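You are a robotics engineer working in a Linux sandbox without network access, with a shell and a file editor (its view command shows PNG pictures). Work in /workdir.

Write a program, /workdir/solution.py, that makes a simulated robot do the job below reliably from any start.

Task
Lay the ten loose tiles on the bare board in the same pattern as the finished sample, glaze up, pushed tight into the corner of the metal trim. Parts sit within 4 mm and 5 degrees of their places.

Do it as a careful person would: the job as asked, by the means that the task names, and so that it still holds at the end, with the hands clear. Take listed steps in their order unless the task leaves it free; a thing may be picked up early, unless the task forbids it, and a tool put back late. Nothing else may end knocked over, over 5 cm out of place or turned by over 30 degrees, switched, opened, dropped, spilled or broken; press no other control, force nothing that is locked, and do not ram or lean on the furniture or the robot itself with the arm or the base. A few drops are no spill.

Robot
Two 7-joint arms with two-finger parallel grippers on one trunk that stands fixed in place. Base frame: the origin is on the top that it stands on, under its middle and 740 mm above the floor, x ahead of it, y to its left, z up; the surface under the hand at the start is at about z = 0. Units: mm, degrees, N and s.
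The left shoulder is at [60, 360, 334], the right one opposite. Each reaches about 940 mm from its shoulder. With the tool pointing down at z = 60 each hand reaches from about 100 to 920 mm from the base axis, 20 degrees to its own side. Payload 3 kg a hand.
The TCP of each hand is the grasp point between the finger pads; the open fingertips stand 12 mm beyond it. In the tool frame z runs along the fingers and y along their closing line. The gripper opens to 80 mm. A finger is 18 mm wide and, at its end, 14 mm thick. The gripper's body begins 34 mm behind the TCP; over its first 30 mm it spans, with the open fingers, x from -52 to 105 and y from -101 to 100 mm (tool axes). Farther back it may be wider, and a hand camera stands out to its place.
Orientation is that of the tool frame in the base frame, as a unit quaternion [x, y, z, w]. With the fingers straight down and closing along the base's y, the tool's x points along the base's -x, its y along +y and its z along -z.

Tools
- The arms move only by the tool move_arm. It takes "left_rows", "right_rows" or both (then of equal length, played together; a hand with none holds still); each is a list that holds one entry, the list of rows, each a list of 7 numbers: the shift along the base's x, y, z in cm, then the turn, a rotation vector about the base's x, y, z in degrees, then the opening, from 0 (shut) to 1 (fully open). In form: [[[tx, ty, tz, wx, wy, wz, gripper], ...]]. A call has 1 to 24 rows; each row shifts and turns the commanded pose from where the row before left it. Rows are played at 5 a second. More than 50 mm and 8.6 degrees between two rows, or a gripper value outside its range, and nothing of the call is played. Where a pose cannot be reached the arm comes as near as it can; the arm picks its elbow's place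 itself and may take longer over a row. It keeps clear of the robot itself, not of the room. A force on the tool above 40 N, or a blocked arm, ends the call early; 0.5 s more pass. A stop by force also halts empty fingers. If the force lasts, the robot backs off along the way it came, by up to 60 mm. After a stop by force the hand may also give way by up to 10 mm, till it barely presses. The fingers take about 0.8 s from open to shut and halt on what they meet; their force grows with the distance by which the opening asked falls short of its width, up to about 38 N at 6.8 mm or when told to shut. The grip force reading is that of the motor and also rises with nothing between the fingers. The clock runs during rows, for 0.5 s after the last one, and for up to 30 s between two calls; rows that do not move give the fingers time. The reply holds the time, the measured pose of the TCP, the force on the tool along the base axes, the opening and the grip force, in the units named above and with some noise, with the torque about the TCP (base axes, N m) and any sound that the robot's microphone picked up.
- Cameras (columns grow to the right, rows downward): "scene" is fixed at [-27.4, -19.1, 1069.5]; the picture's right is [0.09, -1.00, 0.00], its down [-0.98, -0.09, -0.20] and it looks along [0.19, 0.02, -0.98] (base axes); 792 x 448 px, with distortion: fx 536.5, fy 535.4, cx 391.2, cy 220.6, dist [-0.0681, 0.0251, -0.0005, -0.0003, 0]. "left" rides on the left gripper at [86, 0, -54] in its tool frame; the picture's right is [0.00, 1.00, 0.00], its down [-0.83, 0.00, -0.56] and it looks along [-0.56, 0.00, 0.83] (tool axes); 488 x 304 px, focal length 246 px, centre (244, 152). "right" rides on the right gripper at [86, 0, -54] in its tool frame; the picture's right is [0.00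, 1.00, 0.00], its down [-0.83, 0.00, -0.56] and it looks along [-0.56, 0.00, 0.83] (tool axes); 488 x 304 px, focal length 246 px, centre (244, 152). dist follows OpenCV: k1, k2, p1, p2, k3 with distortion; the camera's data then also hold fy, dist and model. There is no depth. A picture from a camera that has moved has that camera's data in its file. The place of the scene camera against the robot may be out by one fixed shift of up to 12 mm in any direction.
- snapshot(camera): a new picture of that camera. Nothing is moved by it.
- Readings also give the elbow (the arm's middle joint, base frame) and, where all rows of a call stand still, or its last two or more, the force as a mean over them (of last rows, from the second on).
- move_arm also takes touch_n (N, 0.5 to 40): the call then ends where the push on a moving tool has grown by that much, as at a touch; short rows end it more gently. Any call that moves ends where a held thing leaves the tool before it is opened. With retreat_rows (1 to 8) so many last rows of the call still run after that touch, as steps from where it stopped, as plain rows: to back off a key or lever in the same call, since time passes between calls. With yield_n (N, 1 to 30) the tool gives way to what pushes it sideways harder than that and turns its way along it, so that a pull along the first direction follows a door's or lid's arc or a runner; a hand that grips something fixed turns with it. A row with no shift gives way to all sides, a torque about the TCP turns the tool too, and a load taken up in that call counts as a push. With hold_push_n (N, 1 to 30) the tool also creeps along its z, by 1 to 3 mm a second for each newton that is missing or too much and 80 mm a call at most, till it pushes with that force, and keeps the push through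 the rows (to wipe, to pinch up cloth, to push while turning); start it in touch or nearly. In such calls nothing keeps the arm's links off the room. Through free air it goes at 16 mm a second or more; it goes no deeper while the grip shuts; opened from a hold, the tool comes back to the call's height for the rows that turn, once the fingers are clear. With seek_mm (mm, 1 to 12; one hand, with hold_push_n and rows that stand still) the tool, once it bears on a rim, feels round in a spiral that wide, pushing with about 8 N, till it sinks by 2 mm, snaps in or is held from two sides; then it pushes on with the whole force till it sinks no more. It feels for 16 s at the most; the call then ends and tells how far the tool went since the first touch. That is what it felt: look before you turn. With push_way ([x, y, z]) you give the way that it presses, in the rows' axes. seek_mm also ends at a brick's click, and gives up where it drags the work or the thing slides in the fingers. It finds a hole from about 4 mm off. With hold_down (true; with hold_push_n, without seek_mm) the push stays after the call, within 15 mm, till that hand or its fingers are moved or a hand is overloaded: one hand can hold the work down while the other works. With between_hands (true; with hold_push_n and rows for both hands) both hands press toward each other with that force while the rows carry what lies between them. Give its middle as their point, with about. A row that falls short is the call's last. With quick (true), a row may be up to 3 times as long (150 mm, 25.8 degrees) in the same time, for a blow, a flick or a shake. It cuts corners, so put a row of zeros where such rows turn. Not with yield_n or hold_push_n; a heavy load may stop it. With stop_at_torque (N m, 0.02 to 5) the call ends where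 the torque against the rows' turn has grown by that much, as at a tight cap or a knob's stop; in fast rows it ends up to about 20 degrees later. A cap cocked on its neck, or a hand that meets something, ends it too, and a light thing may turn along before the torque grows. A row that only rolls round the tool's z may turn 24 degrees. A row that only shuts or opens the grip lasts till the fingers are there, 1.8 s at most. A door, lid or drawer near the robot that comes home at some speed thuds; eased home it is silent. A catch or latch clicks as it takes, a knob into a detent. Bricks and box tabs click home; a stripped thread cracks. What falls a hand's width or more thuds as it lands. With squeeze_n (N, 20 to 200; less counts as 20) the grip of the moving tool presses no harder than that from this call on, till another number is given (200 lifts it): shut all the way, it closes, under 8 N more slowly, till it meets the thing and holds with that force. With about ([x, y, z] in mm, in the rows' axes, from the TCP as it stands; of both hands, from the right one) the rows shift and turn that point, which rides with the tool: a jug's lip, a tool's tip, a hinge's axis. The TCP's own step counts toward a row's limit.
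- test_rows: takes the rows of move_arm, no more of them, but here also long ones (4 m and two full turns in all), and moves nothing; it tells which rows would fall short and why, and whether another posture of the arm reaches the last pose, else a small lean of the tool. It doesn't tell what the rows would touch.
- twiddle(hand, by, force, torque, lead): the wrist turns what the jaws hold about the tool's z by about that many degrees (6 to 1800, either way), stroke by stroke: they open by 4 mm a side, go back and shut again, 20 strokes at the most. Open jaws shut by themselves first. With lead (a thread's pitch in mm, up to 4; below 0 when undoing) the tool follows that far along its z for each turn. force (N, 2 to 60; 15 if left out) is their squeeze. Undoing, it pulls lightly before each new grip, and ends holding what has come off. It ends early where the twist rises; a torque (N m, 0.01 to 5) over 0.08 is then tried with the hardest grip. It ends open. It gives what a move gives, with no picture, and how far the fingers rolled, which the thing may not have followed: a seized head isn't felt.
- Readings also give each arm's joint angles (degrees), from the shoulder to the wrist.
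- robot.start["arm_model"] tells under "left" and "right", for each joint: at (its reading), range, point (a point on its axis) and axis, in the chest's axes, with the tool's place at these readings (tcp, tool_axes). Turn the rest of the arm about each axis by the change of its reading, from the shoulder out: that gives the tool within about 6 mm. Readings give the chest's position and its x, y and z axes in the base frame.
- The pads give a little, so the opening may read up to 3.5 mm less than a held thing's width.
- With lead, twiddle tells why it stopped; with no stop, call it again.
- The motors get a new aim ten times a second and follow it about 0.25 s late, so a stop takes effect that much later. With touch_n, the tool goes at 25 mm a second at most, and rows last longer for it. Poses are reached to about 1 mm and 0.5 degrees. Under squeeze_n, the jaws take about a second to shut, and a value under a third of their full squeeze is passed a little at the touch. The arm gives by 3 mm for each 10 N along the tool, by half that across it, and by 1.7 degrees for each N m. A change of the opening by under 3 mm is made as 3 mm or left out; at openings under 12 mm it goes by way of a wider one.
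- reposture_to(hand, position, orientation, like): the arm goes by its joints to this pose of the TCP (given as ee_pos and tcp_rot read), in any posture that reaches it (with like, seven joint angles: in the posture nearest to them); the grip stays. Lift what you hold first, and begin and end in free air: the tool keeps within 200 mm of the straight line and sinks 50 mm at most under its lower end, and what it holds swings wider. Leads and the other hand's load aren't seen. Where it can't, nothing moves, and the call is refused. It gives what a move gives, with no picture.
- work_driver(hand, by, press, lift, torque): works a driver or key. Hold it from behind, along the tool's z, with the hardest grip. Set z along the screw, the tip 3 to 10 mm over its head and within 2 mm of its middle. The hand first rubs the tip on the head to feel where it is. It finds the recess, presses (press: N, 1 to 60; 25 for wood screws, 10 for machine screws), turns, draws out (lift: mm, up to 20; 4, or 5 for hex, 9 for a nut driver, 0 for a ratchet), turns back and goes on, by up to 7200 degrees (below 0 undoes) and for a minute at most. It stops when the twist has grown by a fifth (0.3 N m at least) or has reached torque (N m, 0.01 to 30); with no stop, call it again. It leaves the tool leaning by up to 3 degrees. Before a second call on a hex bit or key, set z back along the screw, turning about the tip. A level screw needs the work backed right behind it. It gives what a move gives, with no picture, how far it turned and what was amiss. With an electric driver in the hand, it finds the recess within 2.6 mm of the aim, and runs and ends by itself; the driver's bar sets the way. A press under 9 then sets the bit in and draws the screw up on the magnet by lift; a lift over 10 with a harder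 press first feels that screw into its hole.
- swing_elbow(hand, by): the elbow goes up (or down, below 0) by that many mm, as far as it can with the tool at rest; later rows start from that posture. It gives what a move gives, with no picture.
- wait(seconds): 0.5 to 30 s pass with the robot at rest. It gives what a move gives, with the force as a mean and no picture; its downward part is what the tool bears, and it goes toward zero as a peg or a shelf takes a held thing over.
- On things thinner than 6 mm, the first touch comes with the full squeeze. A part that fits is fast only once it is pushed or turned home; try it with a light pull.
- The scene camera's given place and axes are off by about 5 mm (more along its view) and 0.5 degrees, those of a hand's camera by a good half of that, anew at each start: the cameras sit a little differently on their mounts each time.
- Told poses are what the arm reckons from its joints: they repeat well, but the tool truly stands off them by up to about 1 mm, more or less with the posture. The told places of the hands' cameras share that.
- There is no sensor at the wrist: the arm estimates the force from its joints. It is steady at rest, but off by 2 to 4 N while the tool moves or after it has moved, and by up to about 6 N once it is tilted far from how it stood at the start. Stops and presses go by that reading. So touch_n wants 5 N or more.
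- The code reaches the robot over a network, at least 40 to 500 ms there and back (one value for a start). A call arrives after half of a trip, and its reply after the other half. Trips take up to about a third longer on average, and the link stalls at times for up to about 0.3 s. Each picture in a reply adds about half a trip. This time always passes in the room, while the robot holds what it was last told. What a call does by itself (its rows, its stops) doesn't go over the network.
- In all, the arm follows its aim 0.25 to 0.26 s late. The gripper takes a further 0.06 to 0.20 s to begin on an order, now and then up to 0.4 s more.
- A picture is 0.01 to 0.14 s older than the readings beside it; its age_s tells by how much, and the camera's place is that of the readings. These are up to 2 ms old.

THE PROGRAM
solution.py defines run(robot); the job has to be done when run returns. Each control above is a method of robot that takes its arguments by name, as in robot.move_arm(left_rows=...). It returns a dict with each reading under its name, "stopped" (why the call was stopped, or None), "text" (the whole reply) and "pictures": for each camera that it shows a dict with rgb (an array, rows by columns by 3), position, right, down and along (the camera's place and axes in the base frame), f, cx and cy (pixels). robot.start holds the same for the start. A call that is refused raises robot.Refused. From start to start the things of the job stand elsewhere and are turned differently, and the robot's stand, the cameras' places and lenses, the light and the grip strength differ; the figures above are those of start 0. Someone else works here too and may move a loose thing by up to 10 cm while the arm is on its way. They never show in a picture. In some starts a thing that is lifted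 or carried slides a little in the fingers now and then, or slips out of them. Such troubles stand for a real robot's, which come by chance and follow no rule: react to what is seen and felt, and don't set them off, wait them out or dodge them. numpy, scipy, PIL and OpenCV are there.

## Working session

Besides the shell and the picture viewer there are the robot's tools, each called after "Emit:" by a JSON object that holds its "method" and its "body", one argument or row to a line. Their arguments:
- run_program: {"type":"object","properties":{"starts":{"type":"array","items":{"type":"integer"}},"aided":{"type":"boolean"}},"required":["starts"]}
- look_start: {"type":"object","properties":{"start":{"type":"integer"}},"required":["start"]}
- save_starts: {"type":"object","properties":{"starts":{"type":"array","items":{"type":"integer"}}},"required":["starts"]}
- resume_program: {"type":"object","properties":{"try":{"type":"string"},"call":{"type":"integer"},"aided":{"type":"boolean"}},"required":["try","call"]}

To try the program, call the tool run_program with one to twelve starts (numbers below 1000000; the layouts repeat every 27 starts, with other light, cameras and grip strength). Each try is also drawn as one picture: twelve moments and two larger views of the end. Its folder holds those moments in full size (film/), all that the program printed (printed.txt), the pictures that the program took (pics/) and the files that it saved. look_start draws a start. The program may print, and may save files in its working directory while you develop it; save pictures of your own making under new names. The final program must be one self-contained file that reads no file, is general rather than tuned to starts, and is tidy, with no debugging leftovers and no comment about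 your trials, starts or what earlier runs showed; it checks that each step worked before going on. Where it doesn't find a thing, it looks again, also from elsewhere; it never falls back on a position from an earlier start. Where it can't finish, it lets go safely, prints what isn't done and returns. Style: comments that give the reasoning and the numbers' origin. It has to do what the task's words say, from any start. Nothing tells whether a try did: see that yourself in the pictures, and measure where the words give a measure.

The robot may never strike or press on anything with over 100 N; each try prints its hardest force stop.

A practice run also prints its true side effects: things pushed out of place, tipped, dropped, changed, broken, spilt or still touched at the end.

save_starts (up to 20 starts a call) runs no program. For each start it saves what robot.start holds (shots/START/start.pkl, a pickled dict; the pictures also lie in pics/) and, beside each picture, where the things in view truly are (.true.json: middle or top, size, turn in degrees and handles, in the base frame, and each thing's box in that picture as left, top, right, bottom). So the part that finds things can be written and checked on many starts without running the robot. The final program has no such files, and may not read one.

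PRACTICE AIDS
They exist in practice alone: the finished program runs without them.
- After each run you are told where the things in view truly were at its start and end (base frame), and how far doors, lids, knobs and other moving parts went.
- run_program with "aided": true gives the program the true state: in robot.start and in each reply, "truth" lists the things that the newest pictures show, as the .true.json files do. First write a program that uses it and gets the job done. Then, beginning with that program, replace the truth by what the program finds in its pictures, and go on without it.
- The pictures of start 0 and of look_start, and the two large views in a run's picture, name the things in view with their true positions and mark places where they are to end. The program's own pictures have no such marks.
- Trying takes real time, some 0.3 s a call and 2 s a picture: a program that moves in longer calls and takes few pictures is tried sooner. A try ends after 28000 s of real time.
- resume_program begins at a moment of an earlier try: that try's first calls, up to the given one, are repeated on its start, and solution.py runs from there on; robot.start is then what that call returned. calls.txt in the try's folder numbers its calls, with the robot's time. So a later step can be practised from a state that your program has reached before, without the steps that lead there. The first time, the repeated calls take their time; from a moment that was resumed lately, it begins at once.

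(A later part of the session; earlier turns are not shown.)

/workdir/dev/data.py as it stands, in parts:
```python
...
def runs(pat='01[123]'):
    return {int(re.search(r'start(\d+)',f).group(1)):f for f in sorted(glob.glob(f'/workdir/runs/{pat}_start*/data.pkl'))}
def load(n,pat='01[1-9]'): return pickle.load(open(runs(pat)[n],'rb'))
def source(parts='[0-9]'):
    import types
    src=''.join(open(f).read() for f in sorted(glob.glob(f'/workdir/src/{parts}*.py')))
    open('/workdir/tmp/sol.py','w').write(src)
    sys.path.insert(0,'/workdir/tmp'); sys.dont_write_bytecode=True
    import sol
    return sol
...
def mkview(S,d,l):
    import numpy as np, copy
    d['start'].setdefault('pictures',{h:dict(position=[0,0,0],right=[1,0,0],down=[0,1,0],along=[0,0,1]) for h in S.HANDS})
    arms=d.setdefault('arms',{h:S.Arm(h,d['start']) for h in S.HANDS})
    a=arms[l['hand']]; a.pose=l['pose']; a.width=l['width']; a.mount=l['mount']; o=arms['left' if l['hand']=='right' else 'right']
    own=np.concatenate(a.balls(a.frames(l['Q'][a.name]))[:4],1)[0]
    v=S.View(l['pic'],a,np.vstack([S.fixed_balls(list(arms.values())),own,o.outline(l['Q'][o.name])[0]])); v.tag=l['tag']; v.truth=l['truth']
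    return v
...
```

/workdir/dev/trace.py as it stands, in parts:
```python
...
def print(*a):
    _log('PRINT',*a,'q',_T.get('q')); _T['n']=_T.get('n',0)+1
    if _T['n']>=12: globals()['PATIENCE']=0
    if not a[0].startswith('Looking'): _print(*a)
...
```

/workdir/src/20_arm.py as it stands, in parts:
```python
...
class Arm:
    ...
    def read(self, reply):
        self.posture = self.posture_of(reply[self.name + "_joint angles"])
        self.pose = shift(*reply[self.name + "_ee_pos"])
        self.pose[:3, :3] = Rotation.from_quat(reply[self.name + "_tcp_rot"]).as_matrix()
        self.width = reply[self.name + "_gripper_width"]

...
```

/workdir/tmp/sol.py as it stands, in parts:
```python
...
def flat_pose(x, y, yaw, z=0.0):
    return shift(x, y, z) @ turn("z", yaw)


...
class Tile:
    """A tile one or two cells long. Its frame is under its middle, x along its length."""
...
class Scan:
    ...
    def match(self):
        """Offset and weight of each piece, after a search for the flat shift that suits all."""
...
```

```bash
cd /workdir && cat src/60_choose.py
```

```text
# ---------------------------------------------------------------------------------------------
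# Choosing what to do
# ---------------------------------------------------------------------------------------------

# A push goes this far past a tile's place. The arm gives by about as much before the loose board
# begins to slide, so the tile ends tight and the board stays.
OVERSHOOT = 1.8
TOLERANCE = 4.0                  # from the task
EASY = 3.5                       # the cost up to which a stance needs at most a slight lean
STRIDE = 55.0                    # the board is slid this far at most between two looks


class Transfer:
    """How one arm takes a tile from one stance to another."""

    def __init__(self, tile, grip, pick, put):
        self.tile, self.grip, self.pick, self.put = tile, grip, pick, put
        self.load = tile.at(inverse(grip))  # the tile in the tool's frame
        self.cost = pick.cost + put.cost


class Choice:
    """Anything else that has a cost."""

    def __init__(self, value, cost):
        self.value, self.cost = value, cost


class Planner:
    """Chooses arms, grips and spots. It moves nothing."""

    def __init__(self, body):
        self.body, self.scene = body, body.scene
        self.fixed = fixed_balls(body.arms)[None]

    # ----- tiles

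    def picks(self, tile):
        """(penalty, space, grip, stance) for each way to pick a tile up."""
        found = [(penalty + space.arm.idleness(), space, grip, pick_stance(space, tile, grip))
                 for space in self.body.spaces(tile) for penalty, grip in grips(tile)
                 if not tile.is_askew()]
        return [each for each in found if each[-1]]

    @staticmethod
    def transfer(tile, picks, goal):
        def make(space, grip, pick):
            put = put_stance(space, goal, grip)
            return put and Transfer(tile, grip, pick, put)

        return cheapest(picks, make)

    def push(self, scene, tile, place, axis, overshoot=OVERSHOOT, bound=np.inf):
        """The stance that pushes a tile along one of the board's axes as far as its place.

        The closed joints add up along a row, so no push aims farther from where the tile sits in
        the sample than the tolerance less a millimetre.
        """
        closed = -place.pose[axis, 3] % (PITCH / 2)
        direction = -scene.board.pose[:3, axis]
        face = back_face(tile, direction)
        home = back_face(place.at(scene.board.pose @ place.pose), direction)
        distance = (home - face)[:3, 3] @ direction + min(overshoot, TOLERANCE - 1 - closed)
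        return push_stance(self.body.spaces(tile, scene), face, distance, bound=bound)

    def pushing_cost(self, scene, place, gaps, bound=np.inf):
        cost, gaps = 0, gaps.copy()
        for axis in np.argsort(-gaps):
            tile = place.at(scene.board.pose @ shift(*gaps) @ place.pose)
            stance = self.push(scene, tile, place, axis, bound=bound)
            if stance is None:
                return np.inf
            cost, gaps[axis] = max(cost, stance.cost), 0
        return cost

    def can_push(self, tile, place):
        gaps = (inverse(self.scene.board.pose) @ tile.pose - place.pose)[:2, 3]
        return np.isfinite(self.pushing_cost(self.scene.without(tile), place, gaps))

    def fetch(self, tiles, place):
        """The best way to bring one of these tiles to where it can be pushed to its place."""
        scene = self.scene
        picks = {tile: self.picks(tile) for tile in tiles}

        def make(tile, gaps):
            goal = place.at(scene.board.pose @ shift(*gaps) @ place.pose)
            transfer = self.transfer(tile, picks[tile], goal)
            if transfer:
                transfer.cost += self.pushing_cost(scene.without(tile), place, gaps)
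            return transfer

        return cheapest([(penalty, tile, gaps) for tile in tiles if picks[tile]
                         for penalty, gaps in landings(place)], make)

    def is_free(self, tile, room, without, reserved=()):
        """Whether a tile could lie there, with so much room to all else."""
        scene, balls = self.scene, tile.balls()
        boxes = scene.low_boxes(without) + scene.tall_boxes() + list(reserved)
        return (scene.inside_table(tile.pose[:3, 3]) > 70 and box_gaps(balls, boxes).min() > room
                and ball_gaps(balls[None], self.fixed)[0] > room)

    def aside(self, tile, reserved=()):
        """A way to take a tile to a free spot, best one that both arms can pick from with ease."""
        picks, spaces = self.picks(tile), self.body.spaces(tile)
        best_grip = grips(tile)[0][1]
        unavoidable = min([penalty + pick.cost for penalty, _, _, pick in picks], default=0)

        def make(goal):
            if not self.is_free(goal, FINGER_ROOM + 5, tile, reserved):
                return None
            again = [pick_stance(space, goal, best_grip) for space in spaces]
            costs = [min(stance.cost, EASY) if stance else EASY for stance in again]
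            transfer = self.transfer(tile, picks, goal) if min(costs) < 1.5 else None
            if transfer:
                transfer.cost += sum(costs) - unavoidable
            return transfer

        spots = [flat_pose(x, y, yaw) for x in range(220, 640, 60) for y in range(-720, 721, 60)
                 for yaw in (0, 90)]
        return cheapest([(apart(spot, tile.pose) / 150, tile.at(spot)) for spot in spots
                         if picks and apart(spot, tile.pose) > 60], make)

    def drag(self, tile):
        """How to slide a tile from where no grip fits to where one does: (stance, tile after)."""
        scene, spaces = self.scene, self.body.spaces(tile)
        tall, low = scene.tall_boxes(), scene.solids([tile])
        under = [box_gaps(tile.flat(0).balls(), [each]).min() < 0 < tile.pose[2, 3] - 2
                 and each[0][2, 3] < tile.corners()[:, 2].max() - 4 for each in low]
        beside = tall + [each for each, holds in zip(low, under) if not holds]

        def room(each):
            balls = each.balls()
            return min(box_gaps(balls, beside).min(), ball_gaps(balls[None], self.fixed)[0])

        def make(move):
            way = [tile.at(shift(*move * part) @ tile.pose) for part in np.linspace(1, 0, 8)]
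            ends = [way[0].flat(level) for level in LEVELS[:2] if level < tile.pose[2, 3] + 1]
            ends = [end for end in ends if self.is_free(end, 0, tile) and scene.bears(end)]
            if not ends or min(map(room, way)) < min(room(tile), 0) - 1:
                return None
            pick = cheapest([(penalty, space, ends[0], grip) for space in spaces
                             for penalty, grip in grips(tile)], pick_stance, EASY)
            stance = pick and drag_stance(spaces, tile, move)
            return stance and Choice((stance, ends[0]), stance.cost + pick.cost)

        directions = [turn("z", yaw_of(tile.pose) + yaw)[:3, 0] for yaw in range(0, 360, 45)]
        # A tile that leans slides best downhill, where its top faces.
        return cheapest([(distance / 40 + 2 - 8 * direction @ tile.pose[:3, 2], distance * direction)
                         for direction in directions for distance in (25, 45, 70, 100, 140)], make)

    # ----- the board

    def board_push(self, scene, move, bound=np.inf):
        """A stance that slides the board along one of its axes with two spread fingers.

        They push on the middle of its outer edge or, while it is bare, on the trim from within.
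        """
        way = scene.board.pose @ BOARD_MIDDLE @ turn("z", np.degrees(np.arctan2(move[1], move[0])))
        inner, trim_ahead = BOARD_MIDDLE[0, 3], move.sum() < 0
        faces = [way @ shift(-inner - TRIM_WIDTH, 0, 0 if trim_ahead else BOARD_TOP)]
        if trim_ahead and not scene.laid:
            faces.append(way @ shift(inner, 0, BOARD_TOP))
        bare = scene.supposing(scene.board.pose, [], scene.loose)
        spaces = self.body.spaces(bare.board, bare)
        return cheapest([(0, spaces, face, length(move), FULL_OPENING, bound) for face in faces],
                        push_stance)

    @staticmethod
    def strides(start, end):
        """The first stride from one pose of the board to another, and how many it takes."""
        move = (inverse(start) @ end)[:2, 3]
        count = int(length(move) / STRIDE) + 1
        return move / count, count

    def board_room(self, pose):
        """The board's distance from the robot, from tall things and from the table's edge."""
        balls = as_balls(apply(pose, Board(pose).edges()[:, 0]))
        return np.array([ball_gaps(balls[None], self.fixed)[0],
                         box_gaps(balls, self.scene.tall_boxes()).min(),
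                         min(map(self.scene.inside_table, balls))])

    def can_slide(self, start, end, laid):
        """Whether the board can be slid along one leg, with the loose tiles out of the way."""
        rooms = np.array([self.board_room(pose) for pose in np.linspace(start, end, 10)])
        if (rooms < np.minimum(rooms[[0, -1]].min(0) - 1, 10)).any():
            return False
        move, count = self.strides(start, end)
        return all(self.board_push(self.scene.supposing(start @ shift(*move * done), laid, []), move,
                                   1.5 * EASY) for done in range(count))

    @staticmethod
    def track(poses, margin):
        """Boxes round what the board sweeps on its way through these poses."""
        boxes = []
        for start, end in zip(poses, poses[1:]):
            move = (inverse(start) @ end)[:2, 3]
            boxes.append(box(start, (*np.minimum(move, 0) - TRIM_WIDTH, 0),
                             (*np.maximum(move, 0) + BOARD_INSIDE, TRIM_TOP), margin))
        return boxes

    def tiles_in(self, boxes):
        return [tile for tile in self.scene.loose if box_gaps(tile.balls(), boxes).min() < 0]

    def slideway(self, start, goal, laid):
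        """The board's poses on a way of up to two legs along its axes. Small ones are left out."""
        move = (inverse(start @ BOARD_MIDDLE) @ goal @ BOARD_MIDDLE)[:2, 3]
        legs = [shift(*leg) for leg in np.diag(move) if length(leg) > 8]
        ways = [list(itertools.accumulate([start, *order], np.matmul))
                for order in itertools.permutations(legs)]

        def make(poses):
            possible = all(self.can_slide(a, b, laid) for a, b in zip(poses, poses[1:]))
            return Choice(poses, 0) if possible else None

        return cheapest([(0.6 * len(self.tiles_in(self.track(way, 12))), way) for way in ways], make)

    def place_cost(self, scene, place, bound):
        """How hard it is to set a tile down near a place and push it there."""
        spaces = self.body.spaces(scene=scene)

        def make(gaps):
            pushing = self.pushing_cost(scene, place, gaps, bound)
            goal = place.at(scene.board.pose @ shift(*gaps) @ place.pose)
            options = [(penalty, space, goal, grip) for space in spaces for penalty, grip in grips(goal)]
            put = np.isfinite(pushing) and cheapest(options, put_stance, bound)
            return Choice(gaps, max(pushing, put.cost)) if put else None

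        best = cheapest([each for each in landings(place) if each[0] < 1], make, bound)
        return best.cost if best else np.inf

    def working_spot(self, home):
        """Where the hands get at all places that are left, and whence the board can come home.

        It may lie so close to an arm's foot or the post that no hand fits in between.
        """
        scene, start, places = self.scene, self.scene.board.pose, self.scene.places
        done, needed = len(scene.laid), np.minimum(self.board_room(start) - 1, 10)

        def make(spot):
            if (self.board_room(spot) < needed).any():
                return None
            worst = 0
            for count in reversed(range(done, len(places))):
                then = scene.supposing(spot, places[:count], [])
                worst = max(worst, self.place_cost(then, places[count], EASY + 0.8))
                if np.isinf(worst):
                    return None
            there = self.slideway(start, spot, places[:done])
            # Within 25 mm, half of what the task allows, the board counts as not moved.
            back = there and (apart(spot, home) <= 25 or self.slideway(spot, home, places))
            return Choice(spot, (worst + there.cost) / 3) if back else None

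        distances = [0] + [sign * each for each in (24, 50, 80, 120, 160, 200, 250, 300) for sign in (1, -1)]
        best = cheapest([(any(move) + 0.3 * np.count_nonzero(move) + np.abs(move).sum() / 150,
                          start @ shift(*move)) for move in itertools.product(distances, repeat=2)], make)
        return best.value if best else start
```

```bash
cd /workdir && cat src/70_job.py; cat dev/trace.py dev/build.sh dev/lg.sh dev/data.py dev/ed.py
```

```text
# ---------------------------------------------------------------------------------------------
# The job
# ---------------------------------------------------------------------------------------------

FIRMLY = 25.0                    # N that end a push; the fully tiled board slides at half that
CREEP = 2.0                      # mm a row while pushing; much faster, the board jams on the table
SNUG = 1.5                       # mm and degrees: twice the error of measuring a laid tile
PATIENCE = 30                    # steps that may pass without a further tile being laid


class Job:
    def __init__(self, robot):
        self.scene = Scene()
        self.body = Body(robot, self.scene)
        self.eyes, self.planner = Eyes(self.body), Planner(self.body)
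        self.carrying = None                # the transfer that is under way
        self.home = self.spot = None        # where the board belongs, and where it is worked on
        self.done = False

    # ----- handling a tile

    def holds_tile(self):
        """The pads give by a millimetre or so."""
        return abs(self.body.stance.arm.width - (PITCH - JOINT - 1)) < 4

    def pick_up(self, transfer):
        body, tile, arm = self.body, transfer.tile, transfer.pick.arm
        body.enter(transfer.pick)
        change = self.eyes.tile_correction(body.snap(arm), tile)
        if body.space(arm, tile).route(transfer.put, PITCH, transfer.load) is None:
            raise Blocked(f"no clear way to carry the {tile}")
        over, at = (change @ tool for tool in transfer.pick.tools)
        body.lower(arm, at)
        body.glide(arm, [0])
        if not self.holds_tile():
            raise Blocked(f"the fingers didn't close on the {tile}")
        self.scene.loose.remove(tile)
        self.carrying = transfer
        body.glide(arm, [over])
        self.check_hold()

    def check_hold(self):
        if not self.holds_tile():
            raise Trouble("a tile slipped out of the fingers")

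    def put_down(self, stance):
        """Sets the carried tile down as planned, and makes sure that it lies there."""
        body, arm, load = self.body, stance.arm, self.carrying.load
        body.travel(stance, load)
        self.check_hold()
        over, at = stance.tools
        tile = load.at(at @ load.pose)
        if tile.pose[2, 3] > BOARD_TOP / 2:
            change = self.eyes.board_correction(body.snap(arm), load.at(over @ load.pose))
            over, at = change @ over, change @ at
        body.lower(arm, at, 6)              # a tile that has slid in the fingers lands early
        self.check_hold()
        body.glide(arm, [RELEASE_OPENING])
        self.carrying = None
        self.scene.loose.append(tile)
        body.glide(arm, [over])
        tile.pose = self.eyes.tile_correction(body.snap(arm), tile) @ tile.pose

    def carry(self, transfer):
        self.pick_up(transfer)
        self.put_down(transfer.put)

    def drag(self, tile, stance, goal):
        """Slides a tile along under the fingertips, as one does with a coin."""
        body, arm = self.body, stance.arm
        body.enter(stance)
        _, start, end, over = stance.tools
        body.lower(arm, above(start, -8), 14)
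        with contextlib.suppress(Blocked):  # the hand sinks with a tile that comes off its perch
            body.glide(arm, [arm.aim] * 6 + [shift(*(end - start)[:2, 3]) @ arm.aim], CREEP,
                       hold_push_n=GENTLY - 2, push_way=[0, 0, -1])
        body.lift(arm, over[2, 3])
        tile.pose = goal.pose
        self.eyes.take_stock(goal.pose[:3, 3])

    def clear_away(self, tiles, reserved=()):
        """Takes one of the tiles to a free spot, or else slides one to where it can be gripped."""
        transfer = next(filter(None, (self.planner.aside(tile, reserved) for tile in tiles)), None)
        if transfer:
            self.carry(transfer)
            return
        for tile in tiles:
            drag = self.planner.drag(tile)
            if drag:
                self.drag(tile, *drag.value)
                return
        self.spot = None
        raise Trouble(f"no hand gets at the {tiles[0]}")

    # ----- laying

    def stroke(self, stance):
        """A push on the board or a tile on it: down, along and up, placed by a look from above."""
        body, arm = self.body, stance.arm
        body.enter(stance)
        change = self.eyes.board_correction(body.snap(arm))
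        _, start, end, _ = (change @ tool for tool in stance.tools)
        body.lower(arm, start)
        body.glide(arm, [end], CREEP, touch_n=FIRMLY)
        clear = shift(*(start - end)[:3, 3] * STAND_OFF / max(apart(start, end), STAND_OFF)) @ end
        body.glide(arm, [clear, clear, above(clear)])

    def misfit(self, tile, place):
        """A tile's gaps to its place along the board's axes, and how far it is twisted."""
        pose = inverse(self.scene.board.pose) @ tile.pose
        return (pose - place.pose)[:2, 3], abs(wrap(yaw_of(pose) - yaw_of(place.pose), tile.symmetry))

    def is_home(self, tile, place, slack=SNUG):
        gaps, twist = self.misfit(tile, place)
        return self.can_be_pushed(tile, place) and gaps.max() < slack and twist < slack + 0.5

    def can_be_pushed(self, tile, place):
        gaps, twist = self.misfit(tile, place)
        return tile.colour == place.colour and gaps.min() > -3 and twist < 12

    def push(self, tile, place, axis, overshoot):
        stance = self.planner.push(self.scene, tile, place, axis, overshoot)
        if stance is None:
            raise Trouble(f"no hand gets behind the {tile}")
        self.stroke(stance)
        gaps = self.misfit(tile, place)[0] * (np.arange(2) != axis)
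        tile.pose = self.scene.board.pose @ shift(*gaps) @ place.pose

    def push_home(self, tile, place):
        """Pushes from both open sides, the long way first, until the tile is seen to lie tight."""
        for attempt in range(4):
            gaps, twist = self.misfit(tile, place)
            for axis in np.argsort(-gaps):
                if gaps[axis] > SNUG / 2 or twist > SNUG:
                    self.push(tile, place, axis, OVERSHOOT + 0.7 * attempt)
            self.eyes.inspect([tile], 1 + (attempt > 0))
            if self.is_home(tile, place, SNUG + 0.4 * attempt):
                self.scene.accept(tile)
                return
        raise Trouble(f"the {tile} doesn't go home")

    def lay_next(self):
        """One step toward filling the next place."""
        scene, planner = self.scene, self.planner
        place, strays = scene.places[len(scene.laid)], scene.strays()
        for tile in strays:
            if self.is_home(tile, place):
                scene.accept(tile)
                return
            if len(strays) == 1 and self.can_be_pushed(tile, place) and planner.can_push(tile, place):
                self.push_home(tile, place)
                return
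        tiles = [tile for tile in strays or scene.loose if tile.colour == place.colour]
        if not tiles and not strays:
            raise Trouble(f"no {place} was found")
        transfer = len(strays) < 2 and planner.fetch(tiles, place)
        if transfer:
            self.carry(transfer)
            return
        # Either a tile on or by the board keeps the fingers out, or ours needs a fresh grip.
        near = [box(scene.board.pose @ shift(*place.pose[:2, 3]), (-30, -30, 0), (110, 110, TRIM_TOP))]
        self.clear_away(strays[::-1] or planner.tiles_in(near) + tiles, near)

    def check_all(self):
        """Looks at every glaze and measures where the rows end; one with a gap is pushed again."""
        scene = self.scene
        ends = [(tile, place, axis) for tile, place in zip(scene.laid, scene.places) for axis in (0, 1)
                if place.corners()[:, axis].max() > (CELLS - 0.5) * PITCH]
        views = self.eyes.inspect([tile for tile, _, _ in ends], 3)
        if not self.eyes.check_glazes(views):
            raise Trouble("a laid tile has gone")
        loose = [(tile, place, axis) for tile, place, axis in ends
                 if self.misfit(tile, place)[0][axis] > SNUG + 1]
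        for end in loose:
            self.push(*end, OVERSHOOT + 1)
        self.done = not loose

    # ----- the board

    def slide_board(self, goal):
        """One step toward getting the board to a pose. Tells whether there was one to make."""
        scene, planner = self.scene, self.planner
        way = planner.slideway(scene.board.pose, goal, scene.places[:len(scene.laid)])
        if way is None or len(way.value) < 2:
            return False
        move, _ = planner.strides(*way.value[:2])
        stance = planner.board_push(scene, move)
        tiles = planner.tiles_in(planner.track(way.value, 12 if stance else 35))
        if tiles:
            self.clear_away(tiles, planner.track(way.value, 40))
        elif stance:
            self.stroke(stance)
            scene.move_board(scene.board.pose @ shift(*move))
            self.eyes.inspect([])
        return bool(tiles or stance)

    def short_of_home(self, distance):
        away = (self.scene.board.pose - self.home)[:3, 3]
        return shift(*away * distance / max(length(away), distance, 1)) @ self.home

    # ----- the whole

    def step(self):
        """Does the next thing that is due."""
        scene = self.scene
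        if self.home is None:
            self.eyes.get_to_know()
            self.home = scene.board.pose
        elif scene.perched():
            self.clear_away(scene.perched())
        elif len(scene.laid) == len(scene.places):
            if not any(self.slide_board(self.short_of_home(by)) for by in (0, 15, 30)):
                self.check_all()
        elif self.spot is None:
            self.spot = self.planner.working_spot(self.home)
        elif scene.strays() or not self.slide_board(self.spot):
            self.lay_next()

    def free_hand(self):
        """Puts back what the working hand holds, or failing that lowers it, and lifts the hand."""
        body, arm = self.body, self.body.stance.arm
        if self.carrying and self.holds_tile():
            with contextlib.suppress(Trouble):
                body.lift(arm)
                stance = put_stance(body.space(arm), self.carrying.tile, self.carrying.grip)
                if stance:
                    self.put_down(stance)
        if self.carrying and self.holds_tile():
            with contextlib.suppress(Trouble):
                body.lower(arm, above(arm.pose, self.carrying.grip[2, 3] - arm.pose[2, 3]))
        self.carrying = None
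        if arm.width > arm.opening + 5:
            body.glide(arm, [min(arm.width + 9, FULL_OPENING)])
        body.lift(arm)

    def recover(self, trouble):
        """Gets the hand clear and finds out how things stand."""
        board, point = self.scene.board.pose, self.body.stance.arm.pose[:3, 3] * (1, 1, 0)
        self.free_hand()
        self.eyes.take_stock(point)
        if apart(board @ BOARD_MIDDLE, self.scene.board.pose @ BOARD_MIDDLE) > 15:
            self.spot = None
            if not isinstance(trouble, Blocked):    # someone else has moved it, which is let be
                self.home = self.scene.board.pose @ inverse(board) @ self.home

    def work(self):
        for arm in self.body.arms:
            # A hand may start right beside the easel; straight up is the one way known to be free.
            with contextlib.suppress(Trouble):
                self.body.lift(arm, TALLEST + 80)
        most, steps, trouble = 0, 0, None
        while not self.done and steps < PATIENCE:
            try:
                if trouble and self.home is not None:
                    self.recover(trouble)
                trouble = None
                self.step()
            except Trouble as new:
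                print(f"Looking again: {new}.")
                trouble = new
                self.body.blame(trouble)
            steps = 0 if len(self.scene.laid) > most else steps + 1
            most = max(most, len(self.scene.laid))

    def finish(self):
        """Lets go, takes the hands clear and reports."""
        scene = self.scene
        if self.body.stance:
            with contextlib.suppress(Trouble):
                self.free_hand()
        for arm in self.body.arms:
            with contextlib.suppress(Trouble):
                self.body.park(arm)
        if self.done:
            print("All tiles lie tight in the sample's pattern.")
        elif self.home is None:
            print("Not done: the sample, the board or the tiles weren't found; nothing is laid.")
        elif len(scene.laid) < len(scene.places):
            print("Not done, still to lay:", ", ".join(map(str, scene.places[len(scene.laid):])))
        else:
            print("Not done: all tiles are laid, but they weren't seen to lie tight.")
        if self.home is not None and apart(self.home, scene.board.pose) > 40:
            print("Not done: the board isn't back where it lay.")


def run(robot):
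    job = Job(robot)
    try:
        job.work()
    finally:
        job.finish()


# ---- development trace
import pickle as _pk, time as _tm, functools as _ft
_LOG=open('log.txt','w'); _VIEWS=[]; _HOPS=[]; _T={'t':0,'calls':0,'truth':None,'cpu':0}
np.set_printoptions(precision=1,suppress=True,linewidth=200)
def _log(*a): _LOG.write(f"[{_T['calls']} {_T['t']:.0f}s] "+' '.join(map(str,a))+'\n'); _LOG.flush()
def _p(P): return np.round([*P[:3,3],yaw_of(P),tilt_of(P)],1)
def _st(s): return s and f"{s.arm.name[0]}{_p(s.tools[-1]@inverse(FINGERS_DOWN))}c{s.cost:.1f}"
def _wrap(cls,name,fmt):
    f=getattr(cls,name)
    def g(*a,**k):
        t=_tm.process_time(); r=f(*a,**k); s=fmt(r,*a,**k)
        if s is not None: _log(name,s,'(%.0fs)'%(_tm.process_time()-t) if _tm.process_time()-t>2 else '')
        return r
    setattr(cls,name,g)
_tr=lambda r,*a,**k: f"{r.tile} {_st(r.pick)} -> {_st(r.put)} grip {r.grip[0,3]:.0f} cost {r.cost:.1f}" if r else 'None'
_wrap(Planner,'fetch',_tr); _wrap(Planner,'aside',_tr); _wrap(Planner,'drag',lambda r,s,t:f"{t} {_p(t.pose)} {r and (_st(r.value[0]),_p(r.value[1].pose))}")
_wrap(Planner,'working_spot',lambda r,s,h: f"{(inverse(s.scene.board.pose)@r)[:2,3]}")
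_wrap(Job,'stroke',lambda r,s,st:f"{_st(st)} F {_T.get('push')}")
_wrap(Eyes,'tile_correction',lambda r,s,v,t:f"{t} {(r@v.tool-v.tool)[:2,3]} {yaw_of(r):.1f} q{_T['q']}")
_wrap(Eyes,'board_correction',lambda r,s,v,*a:f"{(r@v.tool-v.tool)[:2,3]} {yaw_of(r):.1f} q{_T['q']}")
_wrap(Eyes,'get_to_know',lambda r,s:f"easel {_p(s.scene.easel.pose)} board {_p(s.scene.board.pose@BOARD_MIDDLE)} missing {s.scene.missing()} clutter {[(p[:2,3].round().tolist(),(2*h).round().tolist()) for p,h in s.scene.clutter]}")
_wrap(Eyes,'take_stock',lambda r,s,p:f"board {_p(s.scene.board.pose@BOARD_MIDDLE)} "+' '.join(t.colour[0]+str(_p(t.pose).round().astype(int)) for t in s.scene.loose))
_wrap(Eyes,'inspect',lambda r,s,tiles,*a:f"board {_p(s.scene.board.pose@BOARD_MIDDLE)[[0,1,3]]} q{_T['q']} "+' '.join(str(np.r_[_T['job'].misfit(t,s.scene.places[s.scene.laid.index(t) if t in s.scene.laid else len(s.scene.laid)])]) for t in tiles))
_lower=Body.lower
def _lower2(s,arm,tool,*a):
    f=_T['f']
    try: _lower(s,arm,tool,*a)
    finally: _log('lower',_p(tool)[:3],'off',(arm.pose-tool)[:3,3],'dF',np.subtract(_T['f'],f))
Body.lower=_lower2
_fit=fit
def fit(views,things,*a,**k):
    before=[t.pose for t in things]; r=_fit(views,things,*a,**k); _T['q']=np.round(r,2).tolist()
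    return r
_snap=Body.snap
def _snap2(s,arm):
    view=_snap(s,arm); r=_T['reply']; picture=r['pictures'][arm.name]
    sc=s.scene
    _VIEWS.append(dict(tag=str(_T['calls']),hand=arm.name,pic=dict(picture),Q={x.name:x.posture for x in s.arms},pose=arm.pose,width=arm.width,mount=arm.mount,truth=r and r.get('truth'),
        scene=dict(board=sc.board and sc.board.pose,easel=sc.easel and sc.easel.pose,loose=[(t.colour,t.pose) for t in sc.loose],laid=[(t.colour,t.pose) for t in sc.laid],table=sc.table,clutter=sc.clutter,fenced=sc.fenced)))
    return view
Body.snap=_snap2
class _R:
    def __init__(s,r): s.r=r; s.start=r.start; s.Refused=r.Refused
    def __getattr__(s,n):
        def f(**k):
            _T['calls']+=1
            if n=='reposture_to':
                B=_T['job'].body; a=B.arms[k['hand']=='right']; _HOPS.append([_T['calls'],a.name,a.posture,a.posture_of(k['like']),B.other(a).posture,a.width,bool(_T['job'].carrying),None])
            try: r=getattr(s.r,n)(**k)
            except s.Refused as e:
                if n=='reposture_to': _HOPS[-1][-1]=str(e); _log('refused',*_HOPS[-1][1:4])
                raise
            _T['reply']=r; _T['t']=r.get('time_s',_T['t'])
            h=k.get('hand') or ('left' if 'left_rows' in k else 'right')
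            if k.get('touch_n')==FIRMLY: _T['push']=np.round(np.subtract(r[h+'_wrist_force'],_T['f']),1)
            if h+'_wrist_force' in r: _T['f']=r[h+'_wrist_force']
            if r.get('stopped') or 'fall short' in r['text'] or 'out of reach' in r['text'] or 'thud' in r['text']: _log(n,'|',' '.join(l for l in r['text'].split('\n') if not l.startswith(('left_','right_','chest','time_s','left joints','right joints'))).replace('; the commanded pose now lies on the row\'s line, as far along as the tool got','')[:260])
            return r
        return f
_print=print
def print(*a):
    _log('PRINT',*a,'q',_T.get('q')); _T['n']=_T.get('n',0)+1
    if _T['n']>=12: globals()['PATIENCE']=0
    if not a[0].startswith('Looking'): _print(*a)
_init=Job.__init__
def _init2(s,r): _init(s,r); _T['job']=s
Job.__init__=_init2
_run=run
def run(robot):
    t=_tm.time()
    try: _run(_R(robot))
    finally:
        _log('real %.0f cpu %.0f'%(_tm.time()-t,_tm.process_time()))
        _pk.dump(dict(start={k:v for k,v in robot.start.items() if k!='pictures'},log=_VIEWS,hops=_HOPS,things=robot.start.get('truth') or []),open('data.pkl','wb'))
#!/bin/sh
cd /workdir; cat src/[0-9]*.py dev/trace.py > solution.py; python3 -m pyflakes solution.py 2>/dev/null | head; python3 -c "compile(open('solution.py').read(),'s','exec')"
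#!/bin/sh
# summary of logs of a run
for d in /workdir/runs/$1_start*; do echo "== $d"; grep -E "PRINT|working_spot|drag|aside|refused|\||real " $d/log.txt | cut -c1-${2:-200}; done
import pickle,glob,re,sys
sys.path.insert(0,'/workdir/dev')
def runs(pat='01[123]'):
    return {int(re.search(r'start(\d+)',f).group(1)):f for f in sorted(glob.glob(f'/workdir/runs/{pat}_start*/data.pkl'))}
def load(n,pat='01[1-9]'): return pickle.load(open(runs(pat)[n],'rb'))
def source(parts='[0-9]'):
    import types
    src=''.join(open(f).read() for f in sorted(glob.glob(f'/workdir/src/{parts}*.py')))
    open('/workdir/tmp/sol.py','w').write(src)
    sys.path.insert(0,'/workdir/tmp'); sys.dont_write_bytecode=True
    import sol
    return sol
def setup(S,n,pat='01[1-9]'):
    """arms, views and a true scene"""
    import numpy as np
    d=load(n,pat); d['start']['pictures']={}
    for h in S.HANDS:
        T=S.shift(*d['start'][h+'_ee_pos']); T[:3,:3]=S.Rotation.from_quat(d['start'][h+'_tcp_rot']).as_matrix(); T=T@S.shift(86,0,-54.8)@S.turn('y',-34.22)@S.turn('z',90)
        d['start']['pictures'][h]=dict(position=T[:3,3],right=T[:3,0],down=T[:3,1],along=T[:3,2])
    arms={h:S.Arm(h,d['start']) for h in S.HANDS}; views=[]
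    fixed=np.vstack([S.POST_BALLS]+[S.PEDESTAL_BALLS+(*a.shoulder[:2],0,0) for a in arms.values()])
    first=[next(l for l in d['log'] if l['hand']==h) for h in S.HANDS]
    for k,l in enumerate(first+d['log']):
        a=arms[l['hand']]; a.pose=l['pose']; a.width=l['width']; o=arms['left' if l['hand']=='right' else 'right']
        own=np.concatenate(a.balls(a.frames(l['Q'][a.name]))[:4],1)[0]
        v=S.View(l['pic'],a,np.vstack([fixed,own,o.outline(l['Q'][o.name])[0]])); v.tag=l['tag']; v.truth=l['truth']
        if k<2: S.fit([v],[],list,(12,2),arms=[a])
        else: views.append(v)
    sc=S.Scene(); sc.clutter=[]
    for t in d['things']:
        P=S.flat_pose(*t['centre'][:2],t['yaw'])
        if 'board' in t['name']: sc.board=S.Board(P@S.turn('z',-90)@S.inverse(S.BOARD_MIDDLE))
        elif 'sample' in t['name']: sc.easel=S.Easel(P@S.turn('z',90))
        elif 'tile' in t['name'] and len(sc.loose)<10: sc.loose.append(S.Tile(t['name'].split()[0],P))
    return d,arms,views,sc
def draw(S,v,things,sc=None,scale=2,boxes=()):
    import cv2,numpy as np,itertools
    im=cv2.resize(np.ascontiguousarray(v.rgb[:,:,::-1]).astype(np.uint8),None,fx=scale,fy=scale,interpolation=cv2.INTER_CUBIC)
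    def line(a,b,c): cv2.line(im,tuple(np.clip((a+.5)*scale*16-8,-1e6,1e6).astype(int)),tuple(np.clip((b+.5)*scale*16-8,-1e6,1e6).astype(int)),c,1,cv2.LINE_AA,4)
    for t in things:
        e=S.apply(t.pose,t.edges()); e=e[v.shades_at(e.mean(1),(sc.solids() if sc else [])+t.solids())!=S.SHADE['unseen']]
        for a,b in v.project(e): line(a*.75+b*.25,a*.25+b*.75,(0,0,255))
    for pose,half in boxes:
        C=np.array(list(itertools.product((-1,1),repeat=3))); U=v.project(S.apply(pose,C*half))
        for i,j in itertools.combinations(range(8),2):
            if abs(C[i]-C[j]).sum()==2: line(U[i],U[j],(255,255,0))
    return im
def calibrated(S,n):
    d,arms,views,sc=setup(S,n); E,P=pickle.load(open('/workdir/tmp/cal.pkl','rb'))[n]
    for a,e in zip(arms.values(),E): a.mount=e
    for t,p in zip(sc.low_things(),P): t.true=t.pose; t.pose=p
    return d,arms,views,sc
def mkview(S,d,l):
    import numpy as np, copy
    d['start'].setdefault('pictures',{h:dict(position=[0,0,0],right=[1,0,0],down=[0,1,0],along=[0,0,1]) for h in S.HANDS})
    arms=d.setdefault('arms',{h:S.Arm(h,d['start']) for h in S.HANDS})
    a=arms[l['hand']]; a.pose=l['pose']; a.width=l['width']; a.mount=l['mount']; o=arms['left' if l['hand']=='right' else 'right']
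    own=np.concatenate(a.balls(a.frames(l['Q'][a.name]))[:4],1)[0]
    v=S.View(l['pic'],a,np.vstack([S.fixed_balls(list(arms.values())),own,o.outline(l['Q'][o.name])[0]])); v.tag=l['tag']; v.truth=l['truth']
    return v
def mkscene(S,l):
    s=l['scene']; sc=S.Scene()
    sc.board=None if s['board'] is None else S.Board(s['board']); sc.easel=None if s['easel'] is None else S.Easel(s['easel'])
    sc.loose=[S.Tile(*t) for t in s['loose']]; sc.laid=[S.Tile(*t) for t in s['laid']]; sc.table=s['table']; sc.clutter=s['clutter'] or []; sc.fenced=s.get('fenced',[(-1500,-900),(950,1500)])
    return sc
def sheet(ims,cols,out='/workdir/tmp/o.png',scale=1):
    import cv2,numpy as np
    ims=list(ims)+[np.zeros_like(ims[0])]*(-len(ims)%cols)
    cv2.imwrite(out,cv2.resize(np.vstack([np.hstack(ims[i:i+cols]) for i in range(0,len(ims),cols)]),None,fx=scale,fy=scale,interpolation=cv2.INTER_AREA))
def sub(f,a,b,n=1):
    import glob
    f=glob.glob('/workdir/src/'+f+'*.py')[0] if f[0].isdigit() else '/workdir/'+f
    s=open(f).read(); assert s.count(a)>=1,(f,a); assert n==0 or s.count(a)==1,('many',f,a); open(f,'w').write(s.replace(a,b))
```

```bash
cd /workdir && cat tmp/w1.py tmp/sv.py tmp/g13.py tmp/v.py tmp/g11.py; ls runs | tail -30; du -sh runs; df -h /workdir | tail -1
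```

```text
import sys; sys.path.insert(0,'dev')
from data import *
import numpy as np, time
S=source()
class R: pass
def mkjob(n,pat,tag):
    d=load(n,pat); l=[l for l in d['log'] if int(l['tag'])>=tag][0]; mkview(S,d,l); r=R(); r.start=d['start']; J=S.Job(r); J.scene.__dict__.update(mkscene(S,l).__dict__)
    for a in J.body.arms: a.posture=l['Q'][a.name]; a.pose=a.tool_at(a.posture)
    J.scene.places=places
    return J
PL=[('yellow',25.5,25.5,0),('white',102.5,25.5,0),('white',51.5,76.5,0),('blue',25.5,127.5,0),('blue',25.5,178.5,0),('green',76.5,153.5,90),('green',128.5,102.5,90),('green',179.5,51.5,90),('yellow',179.5,128.5,0),('white',153.5,179.5,0)]
places=[S.Tile(c,S.flat_pose(x,y,a,S.BOARD_TOP)) for c,x,y,a in PL]
if __name__=='__main__':
    J=mkjob(136,'017',60); P=J.planner; home=J.scene.board.pose
    print([(p[:2,3].round().tolist(),(2*h).round().tolist()) for p,h in J.scene.tall_boxes()]); print(S.yaw_of(home))
    ds=[-300,-250,-200,-160,-120,-80,-50,-24,0,24,50,80,120,160,200,250,300]
    for b in [-80,-50,-24,0,24]:
        print(b,[round(float(P.laying_cost(home@S.shift(a,b),places)),1) for a in ds])
    for a in (-160,160):
      for laid in ([],places):
        print(a,len(laid),[(s:=P.board_push(J.scene.supposing(home@S.shift(x),laid,[]),0,np.sign(a)*40)) and round(s.cost,1) for x in range(-240,241,40)])
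import sys; sys.path.insert(0,'dev')
from data import *
import numpy as np, cv2
S=source()
def surveys(pats):
    """yields (name, d, views) for each get_to_know survey"""
    for pat in pats:
        for n in runs(pat):
            d=load(n,pat); log=open(runs(pat)[n].replace('data.pkl','log.txt')).read()
            L=[l for l in d['log'] if (l['scene']['fenced']==[(-1500,1500)] if 'fenced' in l['scene'] else l['scene']['clutter'] is None) and l['pose'][2,3]>400]
            m0={h:next(l['mount'] for l in d['log'] if l['hand']==h) for h in S.HANDS}
            for k in range(0,len(L)-13,16):
                views=[mkview(S,d,dict(l,mount=m0[l['hand']])) for l in L[k:k+16]]
                S.fit(views,[],list,(12,2),arms=list(d['arms'].values()))
                yield f'{n}.{k//16}',d,views
import sys; sys.path.insert(0,'tmp')
from sv import *
np.set_printoptions(precision=2,suppress=True,linewidth=200)
for name,d,views in surveys(sys.argv[1:]):
    e=S.find_easel(views); face=e.pose@S.FACE_ON_EASEL
    g=S.shares(views,S.apply(face,S.cell_points([-14,0,14]))).mean(-1); o=np.sort(g[:4],0)
    i=np.unravel_index(o[-1].argmin(),(4,4))
    print(name,o[-1].min().round(2),(o[-1]-o[-2]).min().round(2),g[:,i[0],i[1]],S.Plan(views,0,e.solids()).table().reshape(-1,2).max(0))
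    if name=='182.0': sheet([v.rgb[:,:,::-1].astype(np.uint8) for v in views if (v.shades_at(S.apply(face,S.cell_points([0])))!=7).mean()>.3],3)
import sys; sys.path.insert(0,'dev')
from data import *
S=source()
run,n=sys.argv[1],int(sys.argv[2]); tags=sys.argv[3].split(','); d=load(n,run); ims=[]
for l in d['log']:
    if l['tag'] in tags or any('-' in t and int(t.split('-')[0])<=int(l['tag'])<=int(t.split('-')[1]) for t in tags):
        v=mkview(S,d,l); sc=mkscene(S,l)
        im=draw(S,v,sc.low_things() if len(sys.argv)<5 else [],sc if sc.easel else None,scale=2)
        S.cv2.putText(im,l['tag']+l['hand'][0],(5,30),0,1,(0,255,255),2); ims.append(im)
cols=1 if len(ims)<2 else 2 if len(ims)<5 else 3 if len(ims)<13 else 4
sheet(ims,cols,scale=min(1,1.5/cols))
import sys; sys.path.insert(0,'tmp')
from sv import *
ims=[]
for name,d,views in surveys(sys.argv[1:]):
    e=S.find_easel(views); p=S.Plan(views,0,e.solids()); t=p.table()
    im=np.dstack([p.covered*120,p.shares['wood']*200+p.covered*60,p.shares['wood']*255]).astype(np.uint8)
    w=p.within(t); im[w^S.ndimage.binary_erosion(w,iterations=2)]=(0,0,255); cv2.putText(im,name,(5,30),0,1,(255,255,255),2); ims.append(im)
sheet(ims,3,scale=.6)
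013_start120
013_start122
013_start123
013_start124
013_start125
013_start126
013_start127
013_start128
013_start129
013_start130
013_start131
013_start132
014_start147
015_start135
015_start137
015_start138
015_start147
016_start137
017_start135
017_start136
017_start138
017_start147
018_start135
018_start137
019_start147
019_start162
019_start163
019_start166
019_start169
019_start182
2.0G	runs
/dev/vda        252G  3.5G   78G   5% /
```

```bash
cd /workdir && sh dev/lg.sh 019 170 | head -90
```

```text
== /workdir/runs/019_start147
[56 102s] working_spot [ 0. -0.] 
[286 507s] PRINT Looking again: no clear way to carry the green oblong tile. q [0.92]
[297 532s] PRINT Looking again: no clear way to carry the green oblong tile. q [0.94]
[347 619s] refused left [ -58.4   23.3   36.  -151.8   91.7  206.4  -33.5] [ -80.6   21.3   34.4 -151.6    7.5  178.4  -61.3]
[348 619s] refused left [ -58.4   23.3   36.  -151.8   91.7  206.4  -33.5] [-100.    18.9   35.  -157.8    7.6  184.7  -50.2]
[349 619s] refused left [ -58.4   23.3   36.  -151.8   91.7  206.4  -33.5] [ -52.3   15.1    6.6 -162.7   14.9  193.1   -8.6]
[350 619s] refused left [ -58.4   23.3   36.  -151.8   91.7  206.4  -33.5] [ -29.1   19.4   -1.5 -151.9   15.1  186.4   -6.9]
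[351 619s] refused left [ -58.4   23.3   36.  -151.8   91.7  206.4  -33.5] [ -53.6   17.8   -5.  -156.1    0.4  188.7    5.7]
[351 619s] PRINT Looking again: no clear way for the left arm. q [0.9]
[414 739s] PRINT Looking again: no clear way to carry the yellow square tile. q [0.86]
[425 765s] PRINT Looking again: no clear way to carry the yellow square tile. q [1.0]
[436 797s] PRINT Looking again: no clear way to carry the yellow square tile. q [0.86]
[447 824s] PRINT Looking again: no clear way to carry the yellow square tile. q [0.92]
[458 853s] PRINT Looking again: no clear way to carry the yellow square tile. q [0.94]
[469 877s] PRINT Looking again: no clear way to carry the yellow square tile. q [1.0]
[561 1060s] PRINT All tiles lie tight in the sample's pattern. q [0.96]
[561 1060s] real 770 cpu 115
== /workdir/runs/019_start162
[37 45s] PRINT Looking again: the board wasn't found. q []
[70 88s] PRINT Looking again: a blue tile wasn't found. q [0.99]
[103 137s] PRINT Looking again: the board wasn't found. q []
[157 230s] working_spot [0. 0.] (6s)
[204 311s] reposture_to | stopped (right hand): the held thing left the tool; the commanded pose is now the measured one
[204 311s] PRINT Looking again: a tile slipped out of the fingers. q [0.87]
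[289 490s] PRINT Looking again: the white oblong tile isn't where it should be. q [0.44]
[366 619s] aside yellow square tile r[364.1 -42.8  37.6   0.5   0. ]c0.0 -> r[ 460.  -300.    12.9   90.     0. ]c0.2 grip -0 cost 6.2 (2s)
[372 661s] PRINT Looking again: the yellow square tile isn't where it should be. q [0.55]
[452 793s] aside None 
[452 793s] drag yellow square tile [362.7 -41.5  12.8   0.5   7.8] ('l[363.7  28.   83.7   0.5   0. ]c0.0', array([362.1,  28.5,   0. ,   0.5,   0. ])) 
[457 833s] move_arm | stopped in row 16 (left hand): the force on the tool changed by as much as was asked
[540 970s] aside yellow square tile r[363.4 -41.1  37.6   0.3   0. ]c0.3 -> r[ 460.  -300.    12.9   90.     0. ]c0.2 grip -0 cost 5.4 
[543 997s] PRINT Looking again: the yellow square tile isn't where it should be. q [0.55]
[623 1122s] aside yellow square tile r[364.2 -41.5  37.6   0.4   0. ]c0.6 -> r[ 460.  -300.    12.9   90.     0. ]c0.2 grip -0 cost 6.8 (3s)
[628 1157s] PRINT Looking again: the yellow square tile isn't where it should be. q [0.52]
[708 1290s] aside None 
[708 1290s] drag yellow square tile [  256.7 -1169.5    24.7    69.2     0. ] None 
[708 1290s] PRINT Looking again: no hand gets at the yellow square tile. q [0.98]
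[774 1402s] aside None 
[774 1402s] drag yellow square tile [  256.7 -1169.5    24.7    69.2     0. ] None 
[774 1402s] PRINT Looking again: no hand gets at the yellow square tile. q [0.96]
[840 1505s] working_spot [0. 0.] 
[845 1536s] PRINT Looking again: the white oblong tile isn't where it should be. q [0.52]
[922 1662s] aside None 
[922 1662s] drag yellow square tile [  286.5 -1061.     77.2    -1.5    11.9] None 
[922 1662s] PRINT Looking again: no hand gets at the yellow square tile. q [0.98]
[923 1684s] PRINT Not done, still to lay: white oblong tile, white oblong tile, blue square tile, blue square tile, green oblong tile, green oblong tile, green oblong til
[923 1684s] real 1420 cpu 482
== /workdir/runs/019_start163
[58 104s] working_spot [-160.  -80.] (302s)
[58 104s] aside blue square tile l[328.4  26.2  12.9   8.5   0. ]c0.0 -> l[ 340.  -120.    12.9  180.     0. ]c0.0 grip -0 cost 1.4 
[71 155s] aside blue square tile r[414.7 292.   14.8 152.3  15. ]c0.5 -> r[ 533.3 -120.    14.8    0.    15. ]c0.1 grip 13 cost 2.9 
[93 198s] aside yellow square tile r[410.1 181.   14.8  40.5  15. ]c0.1 -> r[580.   46.7  14.8  90.   15. ]c0.2 grip -13 cost 2.5 
[216 397s] PRINT Looking again: no clear way to carry the white oblong tile. q [0.85]
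[228 431s] PRINT Looking again: no clear way to carry the white oblong tile. q [0.96]
[240 468s] PRINT Looking again: no clear way to carry the white oblong tile. q [0.69]
[396 749s] move_arm | stopped in row 4 (left hand): the force on the tool changed by as much as was asked
[396 749s] PRINT Looking again: stopped in row 4 (left hand): the force on the tool changed by as much as was asked; the commanded pose now lies on the row's line, as far
[398 752s] reposture_to | stopped (left hand): the held thing left the tool; the commanded pose is now the measured one
[441 830s] aside None 
[441 830s] drag green oblong tile [491.7 607.    0.  170.2   0. ] ('l[487.5 582.4  71.   80.2   0. ]c0.8', array([487.5, 582.4,   0. , 170.2,   0. ])) 
[448 850s] move_arm | stopped in row 15 (left hand): the force on the tool changed by as much as was asked
[506 960s] PRINT Looking again: no clear way to carry the yellow square tile. q [0.97]
[517 991s] PRINT Looking again: no clear way to carry the yellow square tile. q [1.0]
[528 1020s] PRINT Looking again: no clear way to carry the yellow square tile. q [1.0]
[544 1060s] reposture_to | stops so far: 1, the hardest at 55 N stopped (left hand): the force on the tool passed its limit at 55 N (the readings are from after the stop)
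[544 1060s] PRINT Looking again: stopped (left hand): the force on the tool passed its limit at 55 N (the readings are from after the stop); the commanded pose is now the
[547 1063s] move_arm | stops so far: 1, the hardest at 55 N stopped in row 2 (left hand): the force on the tool changed by as much as was asked
[561 1094s] PRINT Looking again: no clear way to carry the yellow square tile. q [0.92]
[675 1300s] PRINT All tiles lie tight in the sample's pattern. q [0.93]
[675 1300s] PRINT Not done: the board isn't back where it lay. q [0.93]
[675 1300s] real 1204 cpu 440
== /workdir/runs/019_start166
[56 98s] working_spot [ 0. -0.] 
[301 506s] aside None 
[301 506s] drag green oblong tile [196.3 279.4   0.   71.8   0. ] ('r[260.3 262.5  72.9 116.8  15. ]c2.5', array([262.8, 257.5,   0. ,  71.8,   0. ])) (2s)
[310 534s] move_arm | stopped in row 17 (right hand): the force on the tool changed by as much as was asked
[312 535s] move_arm | stops so far: 1, the hardest at 40 N stopped in row 2 (right hand): the force on the tool passed its limit at 40 N (the readings are from after the 
[322 554s] aside None 
[322 554s] drag green oblong tile [197.4 279.7   0.   71.8   0. ] ('r[261.3 262.9  72.9 116.8  15. ]c1.7', array([263.9, 257.9,   0. ,  71.8,   0. ])) 
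[325 567s] move_arm | stops so far: 1, the hardest at 40 N stopped in row 17 (right hand): the force on the tool changed by as much as was asked
[449 773s] PRINT All tiles lie tight in the sample's pattern. q [0.84]
[449 773s] real 591 cpu 63
== /workdir/runs/019_start169
[57 107s] working_spot [  0. -24.] (11s)
[78 165s] move_arm | stopped in row 8 (left hand): the force on the tool changed by as much as was asked
[105 210s] move_arm | stopped in row 2 (left hand): the held thing left the tool; the commanded pose is now the measured one
[105 210s] PRINT Looking again: a tile slipped out of the fingers. q [0.94]
[115 231s] aside white oblong tile r[ 108.8  119.9   25.6 -112.5    0. ]c0.7 -> r[220.  180.   12.9   0.    0. ]c0.0 grip -0 cost 3.4 (3s)
[123 257s] PRINT Looking again: the white oblong tile isn't where it should be. q [0.27]
```

```bash
cd /workdir && cat > tmp/k1.py <<'EOF'
# episodes of take_stock: views + scene
import sys; sys.path.insert(0,'dev')
from data import *
import numpy as np, re, time
S=source()
np.set_printoptions(precision=2,suppress=True,linewidth=200)
PL=[('yellow',25.5,25.5,0),('white',102.5,25.5,0),('white',51.5,76.5,0),('blue',25.5,127.5,0),('blue',25.5,178.5,0),('green',76.5,153.5,90),('green',128.5,102.5,90),('green',179.5,51.5,90),('yellow',179.5,128.5,0),('white',153.5,179.5,0)]
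places=[S.Tile(c,S.flat_pose(x,y,a,S.BOARD_TOP)) for c,x,y,a in PL]
def episodes(pats):
    for pat in pats:
        for n,f in runs(pat).items():
            log=open(f.replace('data.pkl','log.txt')).read().split('\n')
            d=None
            for i,line in enumerate(log):
                if ' take_stock ' in line:
                    b=int(re.match(r'\[(\d+)',line).group(1)); a=max(int(m.group(1)) for l in log[:i] if (m:=re.match(r'\[(\d+)',l)) and ('PRINT' in l or 'lower' in l))
                    if d is None:
                        d=load(n,pat)
                        for l in d['log'][:24]: mkview(S,d,l)
                    L=[l for l in d['log'] if a<int(l['tag'])<=b]
                    L=[l for l in L if l['pose'][2,3]>150]
                    if L: yield f'{pat}.{n}.{b}',d,L
def truth_tiles(L):
    T={}
    for l in L:
        for t in l['truth'] or []:
            if 'tile' in t['name'] and t['centre'][2]<45: T[t['name']+str(np.round(t['centre'][:2],-1))]=t
    return list(T.values())
if __name__=='__main__':
    for name,d,L in episodes(sys.argv[1:]): print(name,len(L),len(truth_tiles(L)),end=' | ')
    print(L[0]['truth'][:3])
EOF
python3 tmp/k1.py 017 018 019
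```

```text
017.135.343 4 10 | 017.135.367 4 10 | 017.135.427 4 10 | 017.135.554 4 10 | 017.135.575 4 10 | 017.135.596 4 10 | 017.135.623 4 10 | Traceback (most recent call last):
  File "/workdir/tmp/k1.py", line 30, in <module>
    for name,d,L in episodes(sys.argv[1:]): print(name,len(L),len(truth_tiles(L)),end=' | ')
                    ~~~~~~~~^^^^^^^^^^^^^^
  File "/workdir/tmp/k1.py", line 16, in episodes
    b=int(re.match(r'\[(\d+)',line).group(1)); a=max(int(m.group(1)) for l in log[:i] if (m:=re.match(r'\[(\d+)',l)) and ('PRINT' in l or 'lower' in l))
                                                 ~~~^^^^^^^^^^^^^^^^^^^^^^^^^^^^^^^^^^^^^^^^^^^^^^^^^^^^^^^^^^^^^^^^^^^^^^^^^^^^^^^^^^^^^^^^^^^^^^^^^^^^
ValueError: max() iterable argument is empty
```

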